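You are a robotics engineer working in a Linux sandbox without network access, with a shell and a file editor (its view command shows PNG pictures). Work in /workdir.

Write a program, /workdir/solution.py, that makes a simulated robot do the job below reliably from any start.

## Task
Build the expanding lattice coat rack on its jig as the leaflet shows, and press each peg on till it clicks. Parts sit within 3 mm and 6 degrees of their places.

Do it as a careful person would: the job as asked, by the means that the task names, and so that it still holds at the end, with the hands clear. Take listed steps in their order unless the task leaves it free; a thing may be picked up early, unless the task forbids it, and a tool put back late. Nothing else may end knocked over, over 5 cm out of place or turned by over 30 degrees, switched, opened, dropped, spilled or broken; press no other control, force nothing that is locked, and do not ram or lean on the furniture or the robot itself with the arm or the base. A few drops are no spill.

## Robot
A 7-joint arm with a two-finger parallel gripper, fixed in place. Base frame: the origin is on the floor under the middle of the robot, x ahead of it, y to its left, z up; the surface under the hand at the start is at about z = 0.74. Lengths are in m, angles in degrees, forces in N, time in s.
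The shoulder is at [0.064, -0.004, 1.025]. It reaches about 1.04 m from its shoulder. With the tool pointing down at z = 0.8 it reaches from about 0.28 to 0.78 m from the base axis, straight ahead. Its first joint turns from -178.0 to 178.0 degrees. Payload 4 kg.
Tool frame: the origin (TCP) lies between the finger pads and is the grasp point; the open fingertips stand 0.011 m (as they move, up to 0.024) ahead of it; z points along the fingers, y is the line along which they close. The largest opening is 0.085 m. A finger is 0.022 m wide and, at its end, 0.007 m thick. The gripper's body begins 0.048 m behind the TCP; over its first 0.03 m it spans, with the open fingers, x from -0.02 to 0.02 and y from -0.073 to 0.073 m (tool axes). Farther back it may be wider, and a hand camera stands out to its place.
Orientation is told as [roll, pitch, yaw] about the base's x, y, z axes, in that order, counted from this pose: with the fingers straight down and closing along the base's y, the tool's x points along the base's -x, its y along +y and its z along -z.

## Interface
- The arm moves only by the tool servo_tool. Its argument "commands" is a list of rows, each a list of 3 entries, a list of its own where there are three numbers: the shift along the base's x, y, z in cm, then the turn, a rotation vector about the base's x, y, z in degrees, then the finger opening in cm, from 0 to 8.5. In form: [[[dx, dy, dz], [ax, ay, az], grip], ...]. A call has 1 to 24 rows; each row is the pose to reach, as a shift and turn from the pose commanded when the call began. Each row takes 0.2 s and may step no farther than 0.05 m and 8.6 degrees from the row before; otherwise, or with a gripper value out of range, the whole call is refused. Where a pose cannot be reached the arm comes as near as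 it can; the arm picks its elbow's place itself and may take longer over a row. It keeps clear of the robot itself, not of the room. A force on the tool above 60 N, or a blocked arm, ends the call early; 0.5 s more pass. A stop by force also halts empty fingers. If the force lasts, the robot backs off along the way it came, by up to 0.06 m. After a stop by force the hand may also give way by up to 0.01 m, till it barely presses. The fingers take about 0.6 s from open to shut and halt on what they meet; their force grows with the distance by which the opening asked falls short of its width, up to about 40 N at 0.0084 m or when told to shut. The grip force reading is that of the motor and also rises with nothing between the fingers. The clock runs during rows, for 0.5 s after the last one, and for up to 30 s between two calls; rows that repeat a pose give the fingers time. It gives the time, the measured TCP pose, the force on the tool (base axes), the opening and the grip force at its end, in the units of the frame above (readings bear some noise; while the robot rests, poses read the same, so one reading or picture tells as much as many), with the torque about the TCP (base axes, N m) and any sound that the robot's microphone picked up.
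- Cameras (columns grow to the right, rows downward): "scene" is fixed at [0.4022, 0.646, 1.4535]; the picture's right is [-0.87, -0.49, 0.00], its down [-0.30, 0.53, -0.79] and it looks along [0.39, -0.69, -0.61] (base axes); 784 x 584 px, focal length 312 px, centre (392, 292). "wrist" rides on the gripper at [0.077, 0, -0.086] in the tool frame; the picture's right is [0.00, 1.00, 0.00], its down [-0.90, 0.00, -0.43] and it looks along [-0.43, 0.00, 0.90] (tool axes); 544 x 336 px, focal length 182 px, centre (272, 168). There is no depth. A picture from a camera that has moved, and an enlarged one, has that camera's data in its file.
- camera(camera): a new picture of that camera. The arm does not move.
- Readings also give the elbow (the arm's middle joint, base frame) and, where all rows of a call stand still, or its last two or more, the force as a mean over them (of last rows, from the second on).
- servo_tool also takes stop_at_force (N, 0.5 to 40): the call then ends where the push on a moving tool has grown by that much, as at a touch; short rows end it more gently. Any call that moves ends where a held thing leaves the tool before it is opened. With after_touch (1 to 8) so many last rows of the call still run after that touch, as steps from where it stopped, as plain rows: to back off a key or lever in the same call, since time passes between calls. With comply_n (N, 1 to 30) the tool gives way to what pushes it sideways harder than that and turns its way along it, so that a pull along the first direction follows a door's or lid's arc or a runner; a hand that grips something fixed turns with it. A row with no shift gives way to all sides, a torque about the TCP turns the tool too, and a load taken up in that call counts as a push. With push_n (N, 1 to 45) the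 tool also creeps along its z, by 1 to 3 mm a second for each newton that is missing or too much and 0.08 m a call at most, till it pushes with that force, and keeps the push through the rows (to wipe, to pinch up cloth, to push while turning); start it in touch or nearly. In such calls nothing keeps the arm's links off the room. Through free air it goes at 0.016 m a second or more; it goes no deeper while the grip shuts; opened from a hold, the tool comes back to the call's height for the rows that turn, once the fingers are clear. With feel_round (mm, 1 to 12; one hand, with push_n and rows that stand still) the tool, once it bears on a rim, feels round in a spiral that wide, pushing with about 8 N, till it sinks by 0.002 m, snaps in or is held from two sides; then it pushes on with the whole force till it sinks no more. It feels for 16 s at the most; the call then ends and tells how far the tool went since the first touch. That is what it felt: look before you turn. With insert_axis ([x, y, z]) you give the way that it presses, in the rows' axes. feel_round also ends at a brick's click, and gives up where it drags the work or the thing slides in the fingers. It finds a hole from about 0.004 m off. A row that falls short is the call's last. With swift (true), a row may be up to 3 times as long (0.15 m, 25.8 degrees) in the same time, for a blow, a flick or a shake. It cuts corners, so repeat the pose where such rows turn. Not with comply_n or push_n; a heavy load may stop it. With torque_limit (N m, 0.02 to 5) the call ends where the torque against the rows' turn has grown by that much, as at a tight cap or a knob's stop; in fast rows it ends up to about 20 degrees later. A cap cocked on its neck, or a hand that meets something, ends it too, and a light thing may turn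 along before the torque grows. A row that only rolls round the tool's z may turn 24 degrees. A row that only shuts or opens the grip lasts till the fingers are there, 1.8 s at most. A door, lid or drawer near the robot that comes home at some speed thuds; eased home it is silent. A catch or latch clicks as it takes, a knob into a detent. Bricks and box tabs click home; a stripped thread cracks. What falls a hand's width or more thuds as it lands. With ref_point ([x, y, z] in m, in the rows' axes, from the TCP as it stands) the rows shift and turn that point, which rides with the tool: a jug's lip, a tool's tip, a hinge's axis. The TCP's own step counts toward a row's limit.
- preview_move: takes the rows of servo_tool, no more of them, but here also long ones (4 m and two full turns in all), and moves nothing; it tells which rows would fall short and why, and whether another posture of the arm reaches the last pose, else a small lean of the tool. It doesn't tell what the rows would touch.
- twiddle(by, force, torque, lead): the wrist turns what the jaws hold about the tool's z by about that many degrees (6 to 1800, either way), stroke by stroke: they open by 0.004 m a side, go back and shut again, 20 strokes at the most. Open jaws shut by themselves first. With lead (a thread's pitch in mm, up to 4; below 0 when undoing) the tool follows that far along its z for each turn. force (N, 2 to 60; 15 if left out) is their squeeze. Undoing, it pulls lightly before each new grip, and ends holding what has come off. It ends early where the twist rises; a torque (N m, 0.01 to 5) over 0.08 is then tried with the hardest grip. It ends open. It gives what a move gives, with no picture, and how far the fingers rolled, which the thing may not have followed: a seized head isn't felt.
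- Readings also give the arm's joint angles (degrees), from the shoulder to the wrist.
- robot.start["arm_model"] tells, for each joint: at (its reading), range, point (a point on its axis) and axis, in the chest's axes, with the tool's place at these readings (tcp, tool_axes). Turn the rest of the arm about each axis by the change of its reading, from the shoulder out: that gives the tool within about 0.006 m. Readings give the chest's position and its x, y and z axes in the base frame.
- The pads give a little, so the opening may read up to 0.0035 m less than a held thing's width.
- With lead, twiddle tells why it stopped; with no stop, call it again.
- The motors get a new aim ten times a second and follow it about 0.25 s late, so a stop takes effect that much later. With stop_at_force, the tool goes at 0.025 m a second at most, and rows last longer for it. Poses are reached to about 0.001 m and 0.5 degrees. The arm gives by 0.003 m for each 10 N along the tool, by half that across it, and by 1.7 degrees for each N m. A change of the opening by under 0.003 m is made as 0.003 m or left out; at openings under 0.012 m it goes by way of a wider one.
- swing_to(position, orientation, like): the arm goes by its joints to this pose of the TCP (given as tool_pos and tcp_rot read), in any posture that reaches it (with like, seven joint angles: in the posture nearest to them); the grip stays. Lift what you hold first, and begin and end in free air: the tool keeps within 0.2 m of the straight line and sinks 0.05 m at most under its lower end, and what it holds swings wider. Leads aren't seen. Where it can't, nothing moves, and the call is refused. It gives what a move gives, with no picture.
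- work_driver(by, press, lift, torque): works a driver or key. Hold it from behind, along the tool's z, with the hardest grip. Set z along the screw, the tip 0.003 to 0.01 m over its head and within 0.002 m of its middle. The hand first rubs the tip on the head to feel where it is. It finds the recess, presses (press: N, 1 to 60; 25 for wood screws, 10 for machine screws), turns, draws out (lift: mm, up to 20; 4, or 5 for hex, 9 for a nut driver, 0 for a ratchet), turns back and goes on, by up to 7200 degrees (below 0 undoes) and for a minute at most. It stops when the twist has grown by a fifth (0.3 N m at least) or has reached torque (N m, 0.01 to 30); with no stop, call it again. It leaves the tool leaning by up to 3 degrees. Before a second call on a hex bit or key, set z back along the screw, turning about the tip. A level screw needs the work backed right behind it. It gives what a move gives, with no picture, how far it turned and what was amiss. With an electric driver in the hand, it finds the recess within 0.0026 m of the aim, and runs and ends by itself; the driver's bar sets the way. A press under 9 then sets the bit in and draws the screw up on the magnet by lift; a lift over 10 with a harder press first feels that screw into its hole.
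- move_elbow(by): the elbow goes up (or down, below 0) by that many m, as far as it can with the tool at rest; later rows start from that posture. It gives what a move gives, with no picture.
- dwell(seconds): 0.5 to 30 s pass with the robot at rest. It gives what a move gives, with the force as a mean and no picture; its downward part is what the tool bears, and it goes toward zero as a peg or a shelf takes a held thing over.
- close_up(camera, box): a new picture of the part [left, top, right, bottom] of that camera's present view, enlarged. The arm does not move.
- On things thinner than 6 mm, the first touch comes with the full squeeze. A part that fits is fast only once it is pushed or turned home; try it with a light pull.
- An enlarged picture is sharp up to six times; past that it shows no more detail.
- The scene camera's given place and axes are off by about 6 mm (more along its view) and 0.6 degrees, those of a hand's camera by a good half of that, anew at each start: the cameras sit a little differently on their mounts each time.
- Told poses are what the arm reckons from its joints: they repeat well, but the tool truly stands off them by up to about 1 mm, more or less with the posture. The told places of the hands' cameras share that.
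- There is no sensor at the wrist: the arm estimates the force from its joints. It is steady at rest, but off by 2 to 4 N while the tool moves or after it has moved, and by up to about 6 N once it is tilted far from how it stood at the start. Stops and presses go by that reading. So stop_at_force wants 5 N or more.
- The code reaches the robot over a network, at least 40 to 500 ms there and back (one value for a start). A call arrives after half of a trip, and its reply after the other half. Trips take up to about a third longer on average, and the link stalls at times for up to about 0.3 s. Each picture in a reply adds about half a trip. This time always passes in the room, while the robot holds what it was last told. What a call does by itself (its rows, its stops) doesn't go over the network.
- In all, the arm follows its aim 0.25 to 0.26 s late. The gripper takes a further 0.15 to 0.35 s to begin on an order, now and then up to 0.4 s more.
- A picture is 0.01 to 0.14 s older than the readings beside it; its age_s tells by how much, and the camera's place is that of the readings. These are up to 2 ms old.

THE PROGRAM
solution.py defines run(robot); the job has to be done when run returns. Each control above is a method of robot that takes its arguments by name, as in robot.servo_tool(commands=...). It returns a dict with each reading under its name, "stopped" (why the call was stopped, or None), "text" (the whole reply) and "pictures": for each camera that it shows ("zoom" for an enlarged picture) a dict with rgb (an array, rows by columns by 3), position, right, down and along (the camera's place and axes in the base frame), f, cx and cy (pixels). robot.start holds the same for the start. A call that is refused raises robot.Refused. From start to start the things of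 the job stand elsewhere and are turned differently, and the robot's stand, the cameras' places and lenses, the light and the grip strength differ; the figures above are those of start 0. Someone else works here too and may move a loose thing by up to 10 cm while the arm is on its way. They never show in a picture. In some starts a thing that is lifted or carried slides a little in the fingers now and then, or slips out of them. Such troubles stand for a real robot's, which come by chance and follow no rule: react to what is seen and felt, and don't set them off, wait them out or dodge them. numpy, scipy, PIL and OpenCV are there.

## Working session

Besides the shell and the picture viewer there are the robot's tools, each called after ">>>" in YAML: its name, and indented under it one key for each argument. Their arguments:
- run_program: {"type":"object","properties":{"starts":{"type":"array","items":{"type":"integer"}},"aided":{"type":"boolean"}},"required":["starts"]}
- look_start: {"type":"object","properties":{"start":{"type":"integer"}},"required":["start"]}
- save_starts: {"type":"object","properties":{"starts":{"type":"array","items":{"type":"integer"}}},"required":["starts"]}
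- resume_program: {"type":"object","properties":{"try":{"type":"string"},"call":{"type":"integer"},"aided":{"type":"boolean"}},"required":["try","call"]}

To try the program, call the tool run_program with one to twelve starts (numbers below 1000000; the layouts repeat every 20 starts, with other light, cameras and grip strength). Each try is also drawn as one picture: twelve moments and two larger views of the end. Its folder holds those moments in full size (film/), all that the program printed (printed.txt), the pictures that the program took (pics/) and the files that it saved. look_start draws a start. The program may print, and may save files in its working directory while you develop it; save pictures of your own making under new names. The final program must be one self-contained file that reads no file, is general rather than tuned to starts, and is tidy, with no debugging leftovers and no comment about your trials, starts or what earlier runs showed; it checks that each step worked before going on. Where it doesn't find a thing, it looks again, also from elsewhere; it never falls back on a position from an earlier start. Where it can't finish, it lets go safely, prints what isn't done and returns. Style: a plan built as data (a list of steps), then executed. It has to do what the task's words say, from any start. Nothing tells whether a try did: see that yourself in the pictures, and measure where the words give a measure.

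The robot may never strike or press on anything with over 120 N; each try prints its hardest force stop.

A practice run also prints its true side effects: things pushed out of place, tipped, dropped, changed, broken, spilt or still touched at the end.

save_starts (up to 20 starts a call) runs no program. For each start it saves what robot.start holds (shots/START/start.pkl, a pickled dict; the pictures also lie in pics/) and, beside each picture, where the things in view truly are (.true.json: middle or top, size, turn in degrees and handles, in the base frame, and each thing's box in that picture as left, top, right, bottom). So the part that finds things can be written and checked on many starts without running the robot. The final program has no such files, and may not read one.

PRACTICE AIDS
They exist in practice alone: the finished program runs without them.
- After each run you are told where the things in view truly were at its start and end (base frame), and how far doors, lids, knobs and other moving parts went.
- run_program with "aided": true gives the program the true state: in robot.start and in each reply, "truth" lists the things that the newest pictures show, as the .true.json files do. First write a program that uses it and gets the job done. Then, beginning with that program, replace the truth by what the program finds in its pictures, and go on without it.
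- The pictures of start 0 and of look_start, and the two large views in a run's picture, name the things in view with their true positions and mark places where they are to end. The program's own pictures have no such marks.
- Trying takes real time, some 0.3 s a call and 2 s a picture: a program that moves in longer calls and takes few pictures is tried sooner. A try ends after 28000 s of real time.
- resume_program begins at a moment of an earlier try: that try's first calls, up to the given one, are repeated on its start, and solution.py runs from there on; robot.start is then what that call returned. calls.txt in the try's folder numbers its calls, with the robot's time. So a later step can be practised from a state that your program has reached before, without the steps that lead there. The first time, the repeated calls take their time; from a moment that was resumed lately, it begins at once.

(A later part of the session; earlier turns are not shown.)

```bash
cd /workdir && wc -l src/*.py && cat src/60_grasps.py
```

```text
   84 src/10_geometry.py
  198 src/20_shapes.py
  262 src/30_vision.py
  209 src/40_finding.py
  110 src/50_arm.py
  187 src/60_grasps.py
  659 src/70_job.py
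 1709 total


# ---------------------------------------------------------------- grasps and room for the hand

Grasp = namedtuple("Grasp", "pose width held firm", defaults=[True])
CAMERA_AND_WRIST = np.array([[(20, -25, -125), (105, 25, -72)], [(-48, -48, -330), (48, 48, -140)]]) * MM
# How far the pads reach down past a slat's upper edge.
FIRM_BITE, SLIGHT_BITE = 6.5 * MM, 4.5 * MM
CORNERS = np.array(list(product((0, 1), repeat=3)))


def hand_body(opening, load=None):
    """Boxes round the whole hand and round what it holds, in the tool's frame."""
    boxes = [hand_boxes(opening), CAMERA_AND_WRIST]
    if load:
        skin = carry(load.pose, load.shape.skin())
        boxes.append([[skin.min(0), skin.max(0)]])
    return np.concatenate(boxes)


def corners(pose, boxes):
    return carry(pose, boxes[:, CORNERS, np.arange(3)])


def lowest(pose, boxes):
    return corners(pose, boxes)[..., 2].min()


def room(pose, boxes, points, floor):
    """The least distance from boxes that ride with a pose to some points and to the floor, up to 25 mm."""
    least = 25 * MM
    for (low, high), ends in zip(boxes, corners(pose, boxes)):
        near = points[points[:, 2] > ends[:, 2].min() - least]
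        local = carry(inverse(pose), near[((near > ends.min(0) - least) & (near < ends.max(0) + least)).all(1)])
        gaps = span(np.maximum(np.maximum(low - local, local - high), 0))
        least = min(gaps.min(initial=least), ends[:, 2].min() - floor)
        if least <= 0:
            break
    return least


def skins(parts):
    return np.vstack([np.empty((0, 3))] + [carry(part.pose, part.shape.skin()) for part in parts])


def low_obstacles(view, part, table):
    """Points on top of the rails, holders and other slats that a view shows round a part."""
    plan = Plan(view, table + RAIL_HEIGHT, cell=1.5 * MM)
    free = plan.valid & ~plan.covered([part], 2.5 * MM)
    masks = {name: cv2.morphologyEx((mask & free).astype(np.uint8), cv2.MORPH_OPEN, np.ones((3, 3)))
             for name, mask in materials(plan.rgb).items()}
    holders = cv2.morphologyEx(masks["wood"], cv2.MORPH_OPEN, np.ones((13, 13)))
    tops = ((masks["wood"], RAIL_HEIGHT), (holders, HOLDER_HEIGHT), (masks["slat"], 2 * RAIL_HEIGHT))
    return np.vstack([plan.points[mask > 0] + (height - RAIL_HEIGHT) * EZ for mask, height in tops])


def pinch(base, pitch, depth, width):
    """The hand pose that takes the base's origin between its pads, their lowest corner depth under it."""
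    lean = abs(np.sin(pitch))
    across = min(2 * PAD_HALF, depth / max(lean, 1e-6))
    touch = np.array([np.sign(pitch) * (across / 2 - PAD_HALF), 0,
                      tip_ahead(width) - (depth - across / 2 * lean) / np.cos(pitch)])
    return base @ hand_pose((0, 0, 0), pitch=pitch) @ frame(-touch)


def yaw_of(hand):
    return heading(np.cross(EZ, hand[:3, 1]))


def slat_grasps(part):
    """Grasps across a slat's width. The hand may roll against the slat, to reach farther or to spare the wall."""
    slat = part.shape
    wide, thick = slat.WIDTH / 2, slat.THICKNESS / 2
    for flip, roll in product((0, np.pi), np.array([0, 7, -7, 14, -14, 21, -21]) * DEG):
        pose = part.pose @ frame(axes=spin(flip * EZ))
        along = pose[:3, 0]
        left = unit(np.cross(EZ, along))
        axes = np.stack([along, left, np.cross(along, left)], 1) @ spin(roll * EX)
        lean = np.arctan2(pose[:3, 1] @ axes[:, 2], pose[:3, 1] @ axes[:, 1])
        if abs(lean) < 4 * DEG:
            pose, lean = frame(pose[:3, 3], axes), 0.0
        sin, cos = abs(np.sin(lean)), abs(np.cos(lean))
        width, shoulder = 2 * (wide * cos + thick * sin), thick * cos - wide * sin
        fullest = shoulder + min(abs(shoulder) + 8 * MM, wide * sin + thick * cos - 1.5 * MM)
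        bites = [fullest] + [FIRM_BITE] * (fullest > FIRM_BITE + 0.7 * MM).item()
        if abs(lean) < 8 * DEG:
            bites.append(SLIGHT_BITE)
        coarse = 2 if roll else 1
        offsets = np.arange(0, slat.straight - 3 * MM, 6 * MM)[::coarse]
        pitches = np.arange(0, 56, 5)[::coarse] * DEG
        for offset, pitch, (rank, bite) in product(np.r_[offsets, -offsets[1:]], pitches, enumerate(bites)):
            hand = pinch(frame(pose[:3, 3] + offset * along, axes), pitch, bite - shoulder, width)
            cost = (abs(offset) / (30 * MM) + pitch / (15 * DEG) + abs(heading(along)) / (180 * DEG)
                    + abs(roll) / (7 * DEG) + 4 * rank)
            yield cost, Grasp(hand, width, Part(slat, inverse(hand) @ pose), bite > SLIGHT_BITE)


def grasps_across(part, steep):
    """Grasps round a turned part; each grip is a height on the part and the pads' depth there, in mm."""
    shape, axis = part.shape, length_of(part)
    if upright(part):
        yaws, pitches, rolls = np.arange(-90, 91, 15) * DEG, np.arange(0, 31, 5), (0,)
        grips = {PIN: [(30, 9)], PEG: [(50.5, 10)]}[shape]
    else:
        yaws, rolls = heading(axis) + np.array([0, np.pi]), (0, 15, -15, 22, -22)
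        pitches = (0, 15, -15, 30, -25, 40) + ((50, 55) if steep else ())
        grips = {PIN: [(25, 4.6), (20, 4.6), (31, 3.6), (3, 6), (3, 3)],
                 PEG: [(50.5, 9), (9, 8), (50.5, 4), (9, 4)]}[shape]
    for yaw, pitch, roll, (rank, (height, depth)) in product(yaws, pitches, rolls, enumerate(grips)):
        width = 2 * shape.radius_at(height * MM)
        base = frame(carry(part.pose, height * MM * EZ), spin(yaw * EZ) @ spin(roll * DEG * EX))
        hand = pinch(base, pitch * DEG, depth * MM, width)
        forward = unit(np.cross(-hand[:3, 1], axis))
        pose = frame(part.pose[:3, 3], np.stack([forward, np.cross(axis, forward), axis], 1))
        cost = rank + abs(pitch) / 15 + abs(roll) / 5 + abs(yaw_of(hand)) / (60 * DEG)
        yield cost, Grasp(hand, width, Part(shape, inverse(hand) @ pose))


def grasps_endwise(part):
    """Grasps that take a lying turned part between its two ends."""
    shape, axis = part.shape, length_of(part)
    if abs(axis[2]) > np.sin(15 * DEG):
        return
    stances = [(pitch, 0) for pitch in (0, 15, -15, 30, 40, 50)] + [(0, 6), (0, -6)]
    depths = {PIN: (4.4, 3), PEG: (9, 4)}[shape]
    for side, (pitch, offset), (rank, depth) in product((1, -1), stances, enumerate(depths)):
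        base = frame(middle_of(part), spin((heading(axis) + side * 90 * DEG) * EZ)) @ frame(offset * MM * EX)
        hand = pinch(base, pitch * DEG, depth * MM, shape.length)
        cost = 5 + 2 * rank + abs(pitch) / 15 + abs(offset) / 6 + abs(yaw_of(hand)) / (60 * DEG)
        yield cost, Grasp(hand, shape.length, Part(shape, inverse(hand) @ part.pose))


def grasps(part, steep):
    """The ways to take a part that the arm reaches, the best first; steep allows a strongly leaning hand."""
    if isinstance(part.shape, Slat):
        ranked = slat_grasps(part)
    else:
        ranked = chain(grasps_across(part, steep), grasps_endwise(part))
    return [grasp for _, grasp in sorted(ranked, key=lambda pair: pair[0]) if workable(grasp.pose)]


def resting(grasp, spot, standing):
    """The hand pose that holds a part over a spot, upright or lying along the table's edge. Or None."""
    ahead, across, down = length_of(grasp.held)
    yaw = np.copysign(90 * DEG, yaw_of(grasp.pose))
    if standing:
        pitch = np.arctan2(ahead, -down)
        if isinstance(grasp.held.shape, Slat) or abs(across) > 0.5 or abs(pitch) > 46 * DEG:
            return None
    elif abs(across) > 0.7:
        yaw = pitch = 0.0
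    else:
        pitch = np.clip(np.arctan2(down * np.sign(ahead), abs(ahead)), -45 * DEG, 58 * DEG)
    hand = hand_pose((0, 0, 0), yaw, pitch)
    return shifted(hand, spot - carry(hand, middle_of(grasp.held)))


def drags(part, points, goal):
    """Pairs of hand poses between which the shut fingertips could drag a lying part, the most promising first.

    A drag should lead past these points, away from them and toward the goal.
    """
    shape, skin, middle = part.shape, skins([part]), middle_of(part)
    is_slat = isinstance(shape, Slat)
    crest = middle + shape.half[2] * EZ if is_slat else skin[skin[:, 2] > skin[:, 2].max() - 0.3 * MM].mean(0)
    ledges = points[(points[:, 2] > skin[:, 2].min() + 3 * MM) & (span(points - middle) < 0.2)]
    sides = carry(inverse(part.pose), np.vstack([ledges - down * MM * EZ for down in (0, 4, 8)]))
    nearest = cKDTree(np.vstack([ledges[:, :2], [np.full(2, 9.0)]]))
    axis = unit(length_of(part) * [1, 1, 0])
    ranked = []
    for way, length in product(compass(heading(axis) + np.arange(0, 360, 30) * DEG), (20, 40, 70)):
        rolling = 0 if is_slat else way - (way @ axis) * axis
        if span(np.atleast_1d(rolling)) * length > 21:
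            continue
        shift = (way - rolling / 2) * length * MM
        snags = max(shape.holds(sides - share * shift @ part.pose[:3, :3]).sum() for share in np.linspace(0, 1, 8))
        clear = np.minimum(nearest.query((skin + shift)[:, :2])[0], 20 * MM).mean()
        cost = snags / 10 - clear / (3 * MM) + span(middle + shift - goal) / (30 * MM)
        for turn, pitch in product((0, 30, -30, 60, -60, 90, -90), (0, 15, 30, 45)):
            start = pinch(frame(crest, spin((heading(crest) + turn * DEG) * EZ)), pitch * DEG, 0, 0)
            ranked.append((cost + abs(turn) / 200 + pitch / 30, start, shifted(start, way * length * MM)))
    return [ends for _, *ends in sorted(ranked, key=lambda entry: entry[0]) if all(map(workable, ends))]


def workable(hand):
    """Whether the arm can take this pose and lift the hand from it."""
    return abs(yaw_of(hand)) < 112 * DEG and within_reach(hand) and within_reach(shifted(hand, 75 * MM * EZ))
```

```bash
cd /workdir && cat src/70_job.py
```

```text
# ---------------------------------------------------------------- the plan

# A step fits a part over these sockets, or presses it home there. The part's origin ends at the height
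# seat over the jig's top, and meets its mate at the height entry.
Step = namedtuple("Step", "action shape sockets seat entry")
PIN_TIP = PIN.length - SOCKET.DEPTH
SNAP_TRAVEL = 6.5 * MM


def pin_step(socket):
    return Step("fit", PIN, (socket,), -SOCKET.DEPTH, 0.0)


def slat_step(layer, *sockets):
    shape = LONG if len(sockets) == 3 else SHORT
    return Step("fit", shape, sockets, (layer + 0.5) * Slat.THICKNESS, PIN_TIP + Slat.THICKNESS / 2)


def peg_steps(socket):
    press = Step("press", PEG, (socket,), 2 * Slat.THICKNESS, PIN_TIP)
    return press._replace(action="fit", seat=press.seat + SNAP_TRAVEL), press


RIGHT_TO_LEFT = ("right", "far right", "near right", "middle", "far left", "near left", "left")
PLAN = [
    *map(pin_step, RIGHT_TO_LEFT),
    slat_step(0, "near left", "middle", "far right"),
    slat_step(0, "left", "far left"),
    slat_step(0, "near right", "right"),
    slat_step(1, "near right", "middle", "far left"),
    slat_step(1, "near left", "left"),
    slat_step(1, "right", "far right"),
    *chain(*map(peg_steps, RIGHT_TO_LEFT)),
]
KIT = Counter(step.shape for step in PLAN if step.action == "fit")


def describe(step):
    return f"{step.action} the {step.shape.name} at {' - '.join(step.sockets)}"


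# Where the hand first looks for the jig, and the hand's poses about the jig for calibrating the camera:
# (x, height) in mm, (yaw, pitch, roll) in degrees.
TABLE_GUESS = 0.74
LOOKOUTS = ((0.6, 0.0), (0.6, 0.25), (0.6, -0.25), (0.45, 0.0), (0.72, 0.0))
HOME = hand_pose((0.52, 0, TABLE_GUESS + 0.26))
ELBOW_UP = [0, 25, 0, 90, 0, 65, 0]
CALIBRATION = ((0, 140, 0, 0, 0), (0, 100, -45, 0, 0), (0, 100, -90, 0, 0), (0, 110, 0, 0, -20),
               (0, 110, 0, 20, 0), (0, 110, 0, 0, 20), (0, 100, 90, 0, 0), (0, 100, 45, 0, 0),
               (-40, 100, 0, -12, 0))
# Points about the jig's middle over which the camera looks for parts, and spots to put a part down.
STATIONS = ((0, 0.28), (0, -0.32), (0.12, -0.32), (-0.12, -0.32), (0.22, -0.32), (0, 0), (-0.2, 0),
            (-0.2, 0.3), (-0.26, -0.32), (0.14, 0), (0.17, 0.3), (-0.32, 0.15), (-0.32, -0.15))
SPARE_SPOTS = ((-0.2, 0), (-0.2, 0.12), (-0.2, -0.08), (-0.2, 0.24))
# Ranges of x about the jig's middle that the hand may keep to on its way, clear of the base and of the leaflet.
LANES = np.array([(-np.inf, np.inf), (-0.18, 0.06), (-0.1, 0.0)])
# How a turned part that catches is eased on, in mm: how far the arm bears down at each go, the height over
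# the seat at which that isn't needed, and the height up to which the part may be let go.
EASING = {PIN: ((4.5, 4.5), 2.0, 3.0), PEG: ((4.5, 8.0, 11.0), 1.2, 4.0)}
# The gap between each open finger and the part, and the hand's least distance to low things and to tall ones.
CLEARANCES = np.array([(5, 0.9, 9), (2.5, 0.5, 5), (1.5, 0.05, 3)]) * MM
# Walls and other furniture may stand this near to the table's sides; the wrist needs this much room round its middle.
SIDE_GAP, WRIST_GIRTH = 23 * MM, 64 * MM
ATTEMPTS = 24
MOST_PRESS = 50.0


# ---------------------------------------------------------------- doing the job

class Builder:
    """Keeps track of the parts and carries out the plan's steps."""

    def __init__(self, robot):
        self.arm = Arm(robot)
        self.jig = self.table = self.jig_top = None
        self.leaflet = np.empty((0, 3))
        self.sides = [-np.inf, np.inf]
        self.loose = []
        self.phantoms = []
        self.tried = []
        self.done = set()
        self.load = None

    # ---- what is where

    def set_jig(self, jig):
        self.jig, self.table = jig, jig[2, 3] - JIG_THICKNESS
        grid = np.mgrid[-1:1:67j, -1:1:113j, 0:0:1j].reshape(3, -1).T
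        self.jig_top = carry(jig, grid * [*JIG_HALF, 0])

    def goal(self, step):
        sockets = np.array([SOCKETS[name] for name in step.sockets])
        yaw = heading(sockets[-1] - sockets[0])
        return self.jig @ frame(sockets.mean(0) + step.seat * EZ, spin(yaw * EZ))

    def fitted(self):
        """The parts on the jig, by their shapes and sockets."""
        return {(step.shape, step.sockets): Part(step.shape, self.goal(step)) for step in PLAN if step in self.done}

    def known(self, but=None):
        return [part for part in (*self.loose, *self.fitted().values()) if part is not but]

    def near(self, point):
        return [part for part in self.known() if span(middle_of(part) - point) < 0.2]

    def obstacles(self, but=None):
        return np.vstack([self.jig_top, skins(self.known(but))])

    def missing(self, shape):
        return max(0, KIT[shape] - sum(part.shape is shape for part in self.known()))

    def spare(self, shape):
        """The next loose part of a shape, or None."""
        return next((part for part in self.loose if part.shape is shape), None)

    def forget(self, part):
        self.loose = [other for other in self.loose if other is not part]

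    def level_at(self, point):
        """About how high the things lie at a point."""
        if (np.abs(carry(inverse(self.jig), point)[:2]) > JIG_HALF).any():
            return self.table + 7 * MM
        return self.jig[2, 3] + 10 * MM * any(isinstance(step.shape, Slat) for step in self.done)

    def leeway(self, hand, opening=30 * MM):
        """How far the hand keeps off the leaflet, and off whatever may stand beside the table."""
        (right, left), body = self.sides, hand_body(opening, self.load)
        wrist = carry(hand, -WRIST_BACK * EZ)[1]
        across = np.r_[corners(hand, body)[..., 1].ravel(), wrist - WRIST_GIRTH, wrist + WRIST_GIRTH]
        beside = min(across.min() - right, left - across.max()) + SIDE_GAP
        return min(beside, room(hand, body, self.leaflet, -np.inf))

    def is_new(self, hand):
        """Whether nothing was tried from about this pose since the last step was done."""
        return all(span((hand - other)[:3, 3]) > 10 * MM or span(turn_between(hand, other)) > 9 * DEG
                   for other in self.tried)

    # ---- moving

    def travel(self, pose, rest=0):
        """Goes to a pose: up as far as needed, across, if need be round the leaflet, and down."""
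        arm, points = self.arm, self.obstacles()
        boxes = hand_body(max(arm.width, arm.opening), self.load)
        berth = min(6 * MM, self.leeway(arm.aim), max(self.leeway(pose), 2 * MM)) - 1 * MM

        def free(hand):
            return (within_reach(hand, -8 * MM) and room(hand, boxes, points, self.jig[2, 3]) > 9 * MM
                    and self.leeway(hand) > berth)

        levels = min(arm.aim[2, 3], pose[2, 3]) + np.arange(0, 200, 5) * MM
        for level, lane in product(levels, self.jig[0, 3] + LANES):
            start, end = (at_height(one, max(one[2, 3], level)) for one in (arm.aim, pose))
            stops = [start, *(shifted(one, (np.clip(one[0, 3], *lane) - one[0, 3]) * EX) for one in (start, end)
                              if not lane[0] <= one[0, 3] <= lane[1]), end]
            way = chain([end, start], *(between(a, b, 12 * MM) for a, b in zip(stops, stops[1:])))
            if all(map(free, way)):
                break
        else:
            raise Trouble("there is no free way for the hand")
        if start[2, 3] > arm.aim[2, 3]:
            arm.go(start, 15 * MM)
        pace = 30 * MM if self.load else 45 * MM
        for stop in stops[1:-1]:
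            arm.go(stop, pace)
        if end[2, 3] > pose[2, 3]:
            arm.go(end, pace)
            pace = 15 * MM
        arm.go(pose, pace, rest)

    def straighten(self):
        """Brings the elbow back up if the arm has strayed into another posture."""
        if self.arm.joints[1] < 0 or abs(self.arm.joints[2]) > 70:
            self.travel(HOME)
            self.arm.swing(HOME, ELBOW_UP)

    def viewpoint(self, point, distance, asides=(0, 0.2, -0.2, 0.4, -0.4), **pitches):
        """A free hand pose from which the camera looks down on a point."""
        points, boxes = self.obstacles(), hand_body(WIDE_OPEN)
        for hand in vantages(point, distance, asides, **pitches):
            if self.leeway(hand, WIDE_OPEN) > 15 * MM and room(hand, boxes, points, self.jig[2, 3]) > 12 * MM:
                return hand
        raise Trouble("there is no place for the camera")

    def go_over(self, point, distance):
        self.travel(self.viewpoint(point, distance), rest=2)

    # ---- looking

    def find_the_jig(self):
        arm = self.arm
        arm.swing(HOME, ELBOW_UP)
        for (x, y), rise in ((lookout, rise) for rise in (15, 45, -15) for lookout in LOOKOUTS):
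            top = TABLE_GUESS + rise * MM
            arm.go(next(vantages(np.array([x, y, top]), 0.35, [0])), rest=2)
            jig = find_jig(arm.look(), top)
            if jig is None:
                continue
            views = []
            for ahead, height, *angles in CALIBRATION:
                arm.go(hand_pose(jig[:3, 3] + np.array([ahead, 0, height]) * MM, *np.multiply(angles, DEG)), rest=3)
                views.append(arm.look())
            solved = calibrate(views, jig, arm.fix)
            if solved:
                break
        else:
            raise Trouble("the jig wasn't found")
        jig, arm.fix = solved
        dbg('jig', show(jig), 'fix', show(arm.fix))
        self.set_jig(frame(jig[:3, 3], spin(heading(jig[:3, 0]) * EZ)))
        arm.balance(views[0], self.jig_top)

    def find_the_leaflet(self):
        for aside in (0, 0.15, -0.15):
            self.travel(hand_pose(carry(self.jig, [0, aside, 0.2]), pitch=30 * DEG), rest=1)
            points = find_leaflet(self.arm.look(), self.jig)
            if points is not None:
                self.leaflet = points
                return

    def find_the_sides(self):
        for index, side in enumerate((-1, 1)):
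            self.go_over(carry(self.jig, [-0.1, side * 0.28, 0]), 0.34)
            self.sides[index] = find_side(self.arm.look(), self.table, side)
        dbg('sides', *self.sides)

    def get_ready(self):
        self.find_the_jig()
        self.find_the_leaflet()
        self.find_the_sides()
        self.survey()
        self.loose.sort(key=lambda part: span(middle_of(part) - self.jig[:3, 3]))

    def note_parts(self, view, shape, standing, level, strict):
        """Adds the parts of a shape that a view shows on the table and that aren't known yet."""
        least = 0.8 if strict and isinstance(shape, Turned) and not standing else 0.7
        for sighting in spot_parts(view, shape, standing, level, self.known()):
            if not self.missing(shape):
                return
            found = pin_down([view], sighting, 0.0 if standing else 12 * MM, self.known())
            part = Part(shape, found.pose)
            listed = self.loose + [phantom for phantom in self.phantoms if phantom.shape is shape]
            taken = any(span(middle_of(part) - middle_of(other)) < 14 * MM for other in listed)
            dbg('  spotted', shape.name, standing, show(found.pose), 0, found.support, tinted(view, part, self.known()), taken, when=found.support > 0.7 and tinted(view, part, self.known()) > .2)
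            if (found.support > least and not taken and self.sides[0] < middle_of(part)[1] < self.sides[1]
                    and looks_right([view], part, found.support, self.known())):
                self.loose.insert(0, part)

    def survey(self, near=None):
        """Looks over the table till no part is missing: first near a point if one is given, twice if need be."""
        points = [carry(self.jig, [x, y, 0]) for x, y in STATIONS]
        if near is not None:
            points = [np.r_[near[:2], self.jig[2, 3]]] + sorted(points, key=lambda point: span(point - near))
        tile = np.array(list(product((-0.125, 0.125), (-0.2, 0.2), (0,))))
        for strict, offset in ((True, np.zeros(3)), (False, np.array([-0.04, 0.07, 0]))):
            for point in points + offset:
                wanted = [shape for shape in KIT if self.missing(shape)]
                if not wanted:
                    return
                self.arm.opening = WIDE_OPEN
                self.go_over(point, 0.34)
                level, views = self.level_at(point), {}
                for shape in wanted:
                    small = isinstance(shape, Turned)
                    if small not in views:
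                        views[small] = self.arm.look(point + tile if small else None)
                    for standing in shape.MAY_STAND:
                        if self.missing(shape):
                            self.note_parts(views[small], shape, standing, level, strict)
            self.phantoms = []

    def locate(self, part):
        """Looks closely from two sides at a part that should be there; gives it and the low things round it."""
        shape, middle = part.shape, middle_of(part)
        distance = max(0.21, 2.7 * shape.half.max())
        over = self.viewpoint(middle, distance)
        askance = self.viewpoint(middle, distance, np.copysign(0.4, -middle[1]) * np.array([1, -1]),
                                 awkward=lambda pitch: abs(abs(pitch - pitch_of(over) - 1 * DEG) - 15 * DEG))
        views = []
        for hand, margin in ((askance, 22 * MM), (over, 30 * MM)):
            self.travel(hand, rest=2)
            views.append(self.arm.look(bounds(part, margin)))
        self.forget(part)
        seen = recognise(views, part, self.level_at(middle), self.near(middle))
        if seen is None:
            self.phantoms.append(part)
            raise Trouble(f"the {shape.name} isn't where it was")
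        sunk = max(0.0, self.table - skins([seen])[:, 2].min())
        seen = Part(shape, shifted(seen.pose, sunk * EZ))
        self.loose.append(seen)
        return seen, low_obstacles(views[-1], seen, self.table)

    def check_load(self, view):
        """Measures how the part sits in the fingers."""
        shape, pose = self.load.shape, view.hand @ self.load.pose
        pivot = frame(carry(view.hand, 15 * MM * EZ), view.hand[:3, :3])
        slack = (4, 2, 4, 0.7, 5, 2) if isinstance(shape, Slat) else (4, 1, 4, 0.5, 5, 0.01)
        others = list(self.fitted().values())
        best = fit([view], shape, pose, slack, others=others)
        dbg('  as held', show(inverse(pose) @ best.pose), best.support)
        if best.support < 0.88:
            rated = []
            for pitch in (0, 6, -6, 12, -12, 20, -20, 30, -30):
                tilted = nudged(pivot, np.r_[0, 0, 0, 0, pitch * DEG, 0]) @ inverse(pivot) @ pose
                poses = around(tilted, pivot, (15, 1), (1, 1), (12, 1.5), None, (3, 1.5))
                scores = rate([view], shape, poses, 0.4 * MM)
                rated.append((scores.max(), poses[scores.argmax()]))
            moved = [fit([view], shape, guess, slack, others=others)
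                     for _, guess in sorted(rated, key=lambda pair: -pair[0])[:3]]
            best = max(best, *moved, key=lambda one: one.support - 0.3 * span(turn_between(pose, one.pose)))
< truncated lines 312-354 >
                    self.done.add(step)
                    covered.update(step.sockets)
                else:
                    self.done.discard(step)

    # ---- handling

    def spare_spot(self, but):
        """A free spot on the table in front of the jig."""
        others = skins(part for part in self.loose if part is not but)
        spots = [carry(self.jig, [x, y, -JIG_THICKNESS]) for x, y in SPARE_SPOTS]
        return max(spots, key=lambda spot: span(others - spot).min(initial=0.16))

    def seat_pose(self, grasp, step):
        """The pose in which the held part can be put on its seat, or None."""
        is_slat = isinstance(step.shape, Slat)
        if is_slat and abs(grasp.width - Slat.WIDTH) > 0.8 * MM:
            return None
        for yaw in (0,) if is_slat else (0, 20, -20, 45, -45):
            pose = self.goal(step) @ frame(axes=spin(yaw * DEG * EZ))
            hand = pose @ inverse(grasp.held.pose)
            level = abs(hand[2, 1]) < np.sin(3 * DEG) and -15 * DEG < pitch_of(hand) < 41 * DEG and hand[2, 2] < 0
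            if (level and workable(hand) and abs(yaw_of(hand) - yaw_of(grasp.pose)) < 165 * DEG
                    and self.leeway(hand) > 9 * MM
                    and room(hand, hand_body(grasp.width + 8 * MM), self.obstacles(), self.table) > 0.5 * MM):
                return pose
        return None

    def choose_grasp(self, part, points, step):
        """A grasp with room for the hand, best one that serves for the step itself, and the opening for it."""
        spot = self.spare_spot(part)
        ways = [grasp for grasp in grasps(part, steep=span(middle_of(part) - spot) < 0.06) if self.is_new(grasp.pose)]
        uses = [lambda grasp: self.seat_pose(grasp, step) is not None,
                lambda grasp: resting(grasp, spot, standing=True) is not None,
                lambda grasp: True]

        @cache
        def roomy(index, gap, least, berth):
            hand, width = ways[index].pose, ways[index].width
            return (all(room(hand, hand_body(width + extra), points, self.table) > least for extra in (2 * gap, MM))
                    and self.leeway(hand, width + 2 * gap) > berth)

        for firm, (gap, *limits), use, (index, grasp) in product((True, False), CLEARANCES, uses, enumerate(ways)):
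            if grasp.firm == firm and roomy(index, gap, *limits) and use(grasp):
                return grasp, grasp.width + 2 * gap
        return None

    def drag(self, part, points):
        """Drags a lying part that can't be grasped where it is a little way, under the shut fingertips."""
        arm, body = self.arm, hand_body(0)
        for start, end in () if upright(part) else drags(part, points, self.spare_spot(part)):
            if self.is_new(end) and all(self.leeway(hand, 0) > 9 * MM and room(hand, body, points, self.table) > 1 * MM
                                        for hand in [start, *between(start, end, 10 * MM)]):
                break
        else:
            raise Trouble(f"there is no room to grasp the {part.shape.name}")
        dbg('  drag', show(start), show(end))
        self.tried.append(end)
        arm.opening = 0
        self.travel(shifted(start, 25 * MM * EZ), rest=3)
        arm.go(shifted(start, 5 * MM * EZ), 10 * MM)
        arm.feel(shifted(start, -3 * MM * EZ), 5, 2 * MM)
        dbg('  touched', show(inverse(start) @ arm.pose), arm.force)
        arm.go(bearing_down(arm.pose, 2 * MM))
        arm.feel(shifted(arm.aim, (end - start)[:3, 3]), 14)
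        dbg('  dragged', show(inverse(end) @ arm.pose), arm.force)
        shift = (arm.pose - start)[:3, 3] * [1, 1, 0]
        arm.go(shifted(arm.aim, 25 * MM * EZ), 6 * MM)
        self.forget(part)
        self.loose.insert(0, Part(part.shape, shifted(part.pose, 0.55 * shift)))

    def pick_up(self, part, grasp, opening):
        arm = self.arm
        dbg('  grasp', show(grasp.pose), 'held', show(grasp.held.pose), opening * 1000)
        up = EZ - grasp.pose[2, 1] * grasp.pose[:3, 1]
        up /= up[2]
        rise = skins([part])[:, 2].max() + 12 * MM - lowest(grasp.pose, hand_boxes(opening))
        self.tried.append(grasp.pose)
        arm.opening = opening
        self.travel(shifted(grasp.pose, rise * up), rest=2)
        still = fit([arm.look(bounds(part, 5 * MM))], *part, (2, 2, 0.1, 0.1, 0.1, 0.1), others=self.known(but=part))
        dbg('  still', show(inverse(part.pose) @ still.pose), still.support)
        if still.support < 0.45:
            raise Trouble(f"the {part.shape.name} has moved")
        arm.go(shifted(grasp.pose, 8 * MM * up), 10 * MM)
        arm.feel(grasp.pose, 12)
        if arm.pose[2, 3] > grasp.pose[2, 3] + 2 * MM:
            arm.go(shifted(grasp.pose, rise * up), 10 * MM)
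            raise Trouble(f"the fingers met something beside the {part.shape.name}")
        arm.grip(0)
        dbg('  gripped', arm.width * 1000, show(inverse(grasp.pose) @ arm.pose))
        held = inverse(arm.pose) @ grasp.pose @ grasp.held.pose
        if isinstance(part.shape, Slat) and abs(arm.width - Slat.THICKNESS) < 2.5 * MM:
            held = frame(held[:3, 3], np.stack([held[:3, 0], np.cross(EY, held[:3, 0]), EY], 1))
        elif not -4.5 * MM < arm.width - grasp.width < 3 * MM:
            arm.grip(opening)
            arm.go(shifted(grasp.pose, rise * up), 10 * MM)
            raise Trouble(f"the {part.shape.name} isn't properly between the fingers")
        self.tried.pop()
        self.forget(part)
        self.load = Part(part.shape, held)
        arm.go(shifted(arm.aim, 12 * MM * EZ), 5 * MM)

    def carried(self):
        """The held part, where it is now."""
        return Part(self.load.shape, self.arm.pose @ self.load.pose)

    def as_held(self):
        return Grasp(self.arm.aim, self.arm.width, self.load)

    def let_go(self, gap):
        """Opens the fingers and lifts them over the part; gives the part as it was left."""
        arm, part = self.arm, self.carried()
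        on_edge = isinstance(part.shape, Slat) and arm.width < 16 * MM
        self.load = None
        arm.grip(min(arm.width + 2 * gap, WIDE_OPEN))
        if on_edge:
            part = self.tip_over(part, gap)
        rise = skins([part])[:, 2].max() + 15 * MM - lowest(arm.aim, hand_boxes(arm.opening))
        arm.go(shifted(arm.aim, rise * EZ), 10 * MM, rest=1)
        return part

    def tip_over(self, part, gap):
        """Lays a slat that stands on edge between the open fingers flat, by pushing its upper edge aside."""
        arm = self.arm
        way = arm.aim[:3, 1] * -np.sign(arm.aim[0, 1])
        arm.go(shifted(arm.aim, (self.table + 16 * MM - lowest(arm.aim, hand_boxes(arm.opening))) * EZ), 10 * MM)
        arm.go(shifted(arm.aim, (gap + 14 * MM) * way), 4 * MM)
        middle = np.r_[(middle_of(part) + 16 * MM * way)[:2], self.table + Slat.THICKNESS / 2]
        return Part(part.shape, laid(part.shape, middle, heading(length_of(part))))

    def put_down(self):
        """Puts the held part on a free spot, standing if it can, to be taken anew."""
        arm, spot = self.arm, self.spare_spot(None)

        def touching():
            hand = resting(self.as_held(), spot, standing=True)
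            hand = resting(self.as_held(), spot, standing=False) if hand is None else hand
            bottom = min(skins([Part(self.load.shape, hand @ self.load.pose)])[:, 2].min(),
                         lowest(hand, hand_body(arm.width)) - 0.5 * MM)
            return shifted(hand, (self.table + 0.5 * MM - bottom) * EZ)

        self.travel(shifted(touching(), 25 * MM * EZ), rest=2)
        try:
            self.check_load(arm.look(bounds(self.carried(), 12 * MM)))
        except Trouble as trouble:
            print(f"Putting it down by feel: {trouble}.")
        hand = touching()
        dbg('  put down', show(hand), show(hand @ self.load.pose))
        arm.go(shifted(hand, 15 * MM * EZ), 10 * MM)
        arm.feel(hand, 8)
        self.loose.insert(0, self.let_go(14 * MM))

    def empty_hand(self):
        if self.load and self.arm.width > 4 * MM:
            if self.pinned(self.carried()):
                self.let_go(4 * MM)
            else:
                self.put_down()
        self.load = None

    def line_up(self, step):
        """Holds the part over its seat and measures both; gives the seat as the camera finds it."""
        arm, shape = self.arm, step.shape
        for _ in range(4):
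            seat = self.seat_pose(self.as_held(), step)
            if seat is None:
                raise Trouble(f"the {shape.name} sits too askew in the fingers")
            entry = shifted(seat, (step.entry - step.seat) * EZ)
            over = shifted(entry, 12 * MM * EZ - 20 * MM * compass(yaw_of(seat @ inverse(self.load.pose))))
            self.travel(over @ inverse(self.load.pose), rest=2)
            view = arm.look(np.vstack([bounds(Part(shape, over), 10 * MM), bounds(Part(SOCKET, entry), 8 * MM)]))
            self.check_load(view)
            load = Part(shape, view.hand @ self.load.pose)
            if span(bounds(load) - bounds(Part(shape, over))).max() < 4 * MM:
                break
        if isinstance(shape, Slat):
            return seat
        if shape is PIN:
            mate, floor = Part(SOCKET, shifted(seat, -step.seat * EZ)), -np.inf
        else:
            mate, floor = Part(PIN, shifted(seat, -(step.seat + SOCKET.DEPTH) * EZ)), seat[2, 3] - SNAP_TRAVEL + 3 * MM
        found = fit([view], *mate, (2, 2, 0.01, 0.01, 0.01, 0.01), others=[load], floor=floor)
        dbg('  mate', show(inverse(mate.pose) @ found.pose)[:2], found.support)
        return shifted(seat, (found.pose - mate.pose)[:3, 3]) if found.support > 0.6 else seat

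    def insert(self, step):
        """Lowers the held part onto its seat; where it catches, twists it under a growing push."""
        arm = self.arm
        pushes, snug, slack = EASING.get(step.shape, ((), 0, 2.5))
        for _ in range(3):
            seat = self.line_up(step)
            hand = seat @ inverse(self.load.pose)
            arm.go(shifted(hand, (step.entry - step.seat + 5 * MM) * EZ), 6 * MM)
            arm.feel(shifted(hand, -0.5 * MM * EZ), 14)
            dbg('  down', show(inverse(seat) @ arm.pose @ self.load.pose), arm.force)
            for push in pushes:
                proud = arm.pose[2, 3] - hand[2, 3]
                if proud < snug * MM:
                    break
                pressed = bearing_down(shifted(seat, proud * EZ), push * MM)
                arm.send([pressed @ frame(axes=spin(twist * DEG * EZ)) @ inverse(self.load.pose)
                          for twist in (0, 6, 12, 6, 0, -6, -12, -6, 0)])
                dbg('  twisted', push, show(inverse(seat) @ arm.pose @ self.load.pose), arm.force)
                arm.go(arm.pose)
            if arm.clicks or arm.pose[2, 3] < hand[2, 3] + slack * MM:
                return
        raise Trouble(f"the {step.shape.name} doesn't go onto its seat")

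    # ---- the steps

    def fit(self, step):
        """Takes a part to the step's seat, or else to where it can be taken better."""
        if not self.spare(step.shape):
            self.survey()
        if not self.spare(step.shape):
            raise Impasse(f"no {step.shape.name} can be found")
        part, low = self.locate(self.spare(step.shape))
        if self.pinned(part):
            self.forget(part)
            self.done.add(self.pinned(part))
            return
        points = np.vstack([low, self.obstacles(but=part)])
        points = points[span(points - middle_of(part)) < 0.25]
        choice = self.choose_grasp(part, points, step)
        if choice is None:
            self.drag(part, points)
            return
        self.pick_up(part, *choice)
        if self.seat_pose(self.as_held(), step) is None:
            self.put_down()
            return
        self.insert(step)
        self.let_go(4 * MM)
        if not self.arm.clicks and not self.in_place(step):
            raise Trouble(f"the {step.shape.name} isn't on its seat")
        self.done.add(step)
        self.tried = []

    def press(self, step):
        """Bears down on a peg with the shut fingers, harder and harder, till it clicks."""
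        arm = self.arm
        home = hand_pose(carry(self.goal(step), (PEG.length + tip_ahead(0)) * EZ))
        clear = shifted(home, (SNAP_TRAVEL + 15 * MM) * EZ)
        arm.opening = 0
        self.travel(clear, rest=3)
        for depth in np.arange(0, 40, 4) * MM:
            if arm.clicks or arm.force[2] > MOST_PRESS:
                break
            arm.go(bearing_down(shifted(home, SNAP_TRAVEL * EZ), depth), 4 * MM)
            dbg('  press', depth * 1000, (arm.pose - home)[:3, 3] * 1000, arm.force, arm.clicks)
        arm.go(clear, 8 * MM)
        if not arm.clicks:
            raise Trouble("the peg doesn't click")
        arm.clicks = 0
        self.done.add(step)

    def take_stock(self, step):
        """After trouble: empties the hand, and finds out anew what is where."""
        scene = self.arm.pose[:3, 3]
        self.empty_hand()
        self.straighten()
        self.inspect(step)
        self.survey(near=scene)

    def build(self):
        """Carries out the plan's first open step, again and again, and looks over the finished rack."""
        tries, upset = Counter(), False
        while len(self.done) < len(PLAN):
            step = next(step for step in PLAN if step not in self.done)
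            tries[step] += 1
            if tries[step] > ATTEMPTS:
                raise Impasse(f"too many tries to {describe(step)}")
            dbg(describe(step), 'upset' * upset)
            try:
                (self.take_stock if upset else getattr(self, step.action))(step)
                upset = False
            except (Trouble, self.arm.robot.Refused) as trouble:
                print(f"Trying to {describe(step)}: {trouble}.")
                upset = True
        self.go_over_jig()
        self.done -= {step for step in PLAN if step.action == "press" and not self.in_place(step)}

    def withdraw(self):
        """Puts down what the hand holds, if need be right where it is, and takes the hand clear of the work."""
        try:
            self.empty_hand()
        except Trouble:
            if self.load:
                self.arm.feel(at_height(self.arm.aim, self.table), 8)
                self.let_go(14 * MM)
        if self.jig is not None:
            self.go_over(carry(self.jig, -0.1 * EX), 0.36)


def run(robot):
    builder = Builder(robot)
    for stage in ((builder.get_ready, builder.build), (builder.withdraw,)):
        try:
            for act in stage:
                act()
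        except (Trouble, Impasse, robot.Refused) as trouble:
            print(f"Giving up: {trouble}.")
    undone = [describe(step) for step in PLAN if step not in builder.done]
    print(f"Not done: {'; '.join(undone)}." if undone else "The rack is built and every peg has clicked.")
```

```bash
cd /workdir && sed -n 305,360p src/70_job.py && cat src/50_arm.py
```

```text
                tilted = nudged(pivot, np.r_[0, 0, 0, 0, pitch * DEG, 0]) @ inverse(pivot) @ pose
                poses = around(tilted, pivot, (15, 1), (1, 1), (12, 1.5), None, (3, 1.5))
                scores = rate([view], shape, poses, 0.4 * MM)
                rated.append((scores.max(), poses[scores.argmax()]))
            moved = [fit([view], shape, guess, slack, others=others)
                     for _, guess in sorted(rated, key=lambda pair: -pair[0])[:3]]
            best = max(best, *moved, key=lambda one: one.support - 0.3 * span(turn_between(pose, one.pose)))
        dbg('  in hand', show(inverse(pose) @ best.pose), best.support, self.arm.width * 1000)
        if best.support < 0.6:
            raise Trouble(f"the {shape.name} can't be made out in the fingers")
        self.load = Part(shape, inverse(view.hand) @ best.pose)

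    def in_place(self, step):
        """Whether a picture from here shows the step's part on its seat."""
        shape, goal = step.shape, self.goal(step)
        view = self.arm.look(bounds(Part(shape, goal), 6 * MM))
        others = [part for key, part in self.fitted().items() if key != (shape, step.sockets)]
        slack = (2, 2, 2, 2, 2, 1) if isinstance(shape, Slat) else (2, 2, 2, 3, 3, 0.01)
        perched = (step.action, shape) == ("fit", PEG)
        rises, limit = ((0, 4 * MM, -SNAP_TRAVEL), 7 * MM) if perched else ((0,), 5 * MM)
        for rise in rises:
            seated = Part(shape, shifted(goal, rise * EZ))
            found = fit([view], *seated, slack, others=others, floor=self.jig[2, 3] - 1 * MM)
            part = Part(shape, found.pose)
            off = span(bounds(part, 0) - bounds(seated, 0)).max()
            dbg('  in place', describe(step), show(inverse(seated.pose) @ found.pose), found.support, off * 1000, tinted(view, part, others))
            if found.support > 0.6 and off < limit and looks_right([view], part, found.support, others):
                return True
        return False

    def pinned(self, part):
        """If a part is a peg that sits on a pin, the step that puts it there. It would lift the rack with it."""
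        if part.shape is PEG and length_of(part)[2] > np.cos(25 * DEG):
            for step in PLAN:
                off = (part.pose - self.goal(step))[:3, 3]
                if (step.action, step.shape) == ("fit", PEG) and span(off[:2]) < 7 * MM and off[2] < 5 * MM:
                    return step
        return None

    def go_over_jig(self):
        self.arm.opening = WIDE_OPEN
        self.go_over(carry(self.jig, 0.05 * EX), 0.32)

    def inspect(self, latest):
        """Looks at each unfastened part on the jig, and at the seat of the latest step, to see what is done."""
        self.go_over_jig()
        covered = set()
        for step in reversed(PLAN):
            if step in self.done or (step is latest and step.action == "fit"):
                if step.action == "press" or covered.intersection(step.sockets) or self.in_place(step):
                    self.done.add(step)
                    covered.update(step.sockets)
                else:
                    self.done.discard(step)

    # ---- handling


# ---------------------------------------------------------------- the arm

class Trouble(Exception):
    """A step didn't go as it should."""


class Impasse(Exception):
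    """Trying again won't help."""


class Arm:
    """Moves the hand to poses in the base frame, and takes pictures with its camera."""
    LEVEL = np.diag([-1.0, 1.0, -1.0])

    def __init__(self, robot):
        self.robot = robot
        self.opening = WIDE_OPEN
        self.clicks = 0
        self.fix, self.gains = np.eye(4), np.ones(3)
        self.lens = robot.start["pictures"]["wrist"]
        self.note(robot.start)
        self.aim = self.pose

    def note(self, reply):
        axes = Rotation.from_euler("xyz", reply["tcp_rot"], degrees=True).as_matrix()
        self.pose = frame(reply["tool_pos"], axes @ self.LEVEL)
        self.width, self.force = reply["width"], np.array(reply["force"])
        self.joints = np.array(reply["joint angles"])
        self.clicks += any(sound in str(reply.get("heard")) for sound in ("snap", "click"))
        return reply

    def swing(self, pose, like):
        angles = Rotation.from_matrix(pose[:3, :3] @ self.LEVEL).as_euler("xyz", degrees=True)
        self.note(self.robot.swing_to(position=pose[:3, 3].tolist(), orientation=angles.tolist(), like=like))
        self.aim = self.pose

    def send(self, poses, **options):
        """Runs one row for each pose; tells whether a force that was to stop them did."""
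        rows = [[((pose - self.aim)[:3, 3] * 100).tolist(), (turn_between(self.aim, pose) / DEG).tolist(),
                 float(self.opening * 100)] for pose in poses]
        reply = self.note(self.robot.servo_tool(commands=rows, **options))
        stopped = reply["stopped"]
        short = "out of reach" in reply["text"] and span((self.pose - poses[-1])[:3, 3]) > 3 * MM
        self.aim = self.pose if stopped or short else poses[-1]
        if short:
            raise Trouble("the arm falls short")
        if stopped and ("stop_at_force" not in options or "left the tool" in stopped):
            raise Trouble(f"the arm stopped: {stopped}")
        return bool(stopped)

    def go(self, pose, pace=40 * MM, rest=0):
        """Goes straight to a pose through free air, and rests there for some rows."""
        poses = between(self.aim, pose, pace) + [pose] * rest
        for first in range(0, len(poses), 20):
            self.send(poses[first:first + 20])
        if rest and span((self.pose - pose)[:3, 3]) > 0.7 * MM:
            self.aim = self.pose

    def feel(self, pose, force, pace=5 * MM):
        """Goes toward a pose till it meets a force, and tells whether it did."""
        return self.send(between(self.aim, pose, pace)[:24], stop_at_force=force)

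    def grip(self, opening):
        self.opening = opening
        self.send([self.aim] * 2)

    def balance(self, view, points):
        """Sets the colour gains so that the jig's top, at these points, has its known tint."""
        tint = np.median(sample(view.rgb, view.project(points[view.sees(points)])[None])[0], axis=0)
        self.gains = self.gains * JIG_TINT * tint[1] / tint

    def look(self, points=None):
        """A picture of the wrist camera, enlarged to show just these points if any are given."""
        if points is None:
            return self.view_of(self.robot.camera(camera="wrist")["pictures"]["wrist"])
        lens = self.lens
        extent = np.array(lens["rgb"].shape[1::-1])
        local = carry(inverse(self.pose @ MOUNT @ self.fix), points)
        pixels = lens["f"] * local[:, :2] / np.maximum(local[:, 2:], 0.02) + [lens["cx"], lens["cy"]]
        pixels = np.clip(pixels, 0, extent)
        half = extent * np.clip((np.ptp(pixels, axis=0) / extent).max(), 1 / 6, 1) / 2
        if half[0] > 0.46 * extent[0]:
            return self.look()
        middle = np.clip((pixels.min(0) + pixels.max(0)) / 2, half, extent - half)
        reply = self.robot.close_up(camera="wrist", box=np.r_[middle - half, middle + half].tolist())
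        return self.view_of(reply["pictures"]["zoom"])

    def view_of(self, picture):
        return View(picture, self.fix, self.gains, self.pose, self.width)


def pitch_of(hand):
    return np.arcsin(hand[2, 0])


def vantages(point, distance, asides, awkward=lambda pitch: abs(pitch - 6 * DEG)):
    """Hand poses within reach from which the camera looks down on a point past the fingers, the best first."""
    for scale, aside, pitch in product((1, 1.3, 1.6, 2), asides, sorted(np.arange(-30, 50, 5) * DEG, key=awkward)):
        pose = hand_pose((0, 0, 0), pitch=pitch)
        ray = pose[:3, :3] @ spin(-6.5 * DEG * EY) @ EZ
        pose = shifted(pose, point + scale * distance * (aside * EY - ray) - carry(pose, MOUNT[:3, 3]))
        if within_reach(pose, 5 * MM):
            yield pose


def bearing_down(hand, depth):
    """The aim at which the hand bears down where it is; under load the arm gives upward and outward."""
    return shifted(hand, -depth * (EZ + 0.36 * unit(hand[:3, 3] * [1, 1, 0])))
```

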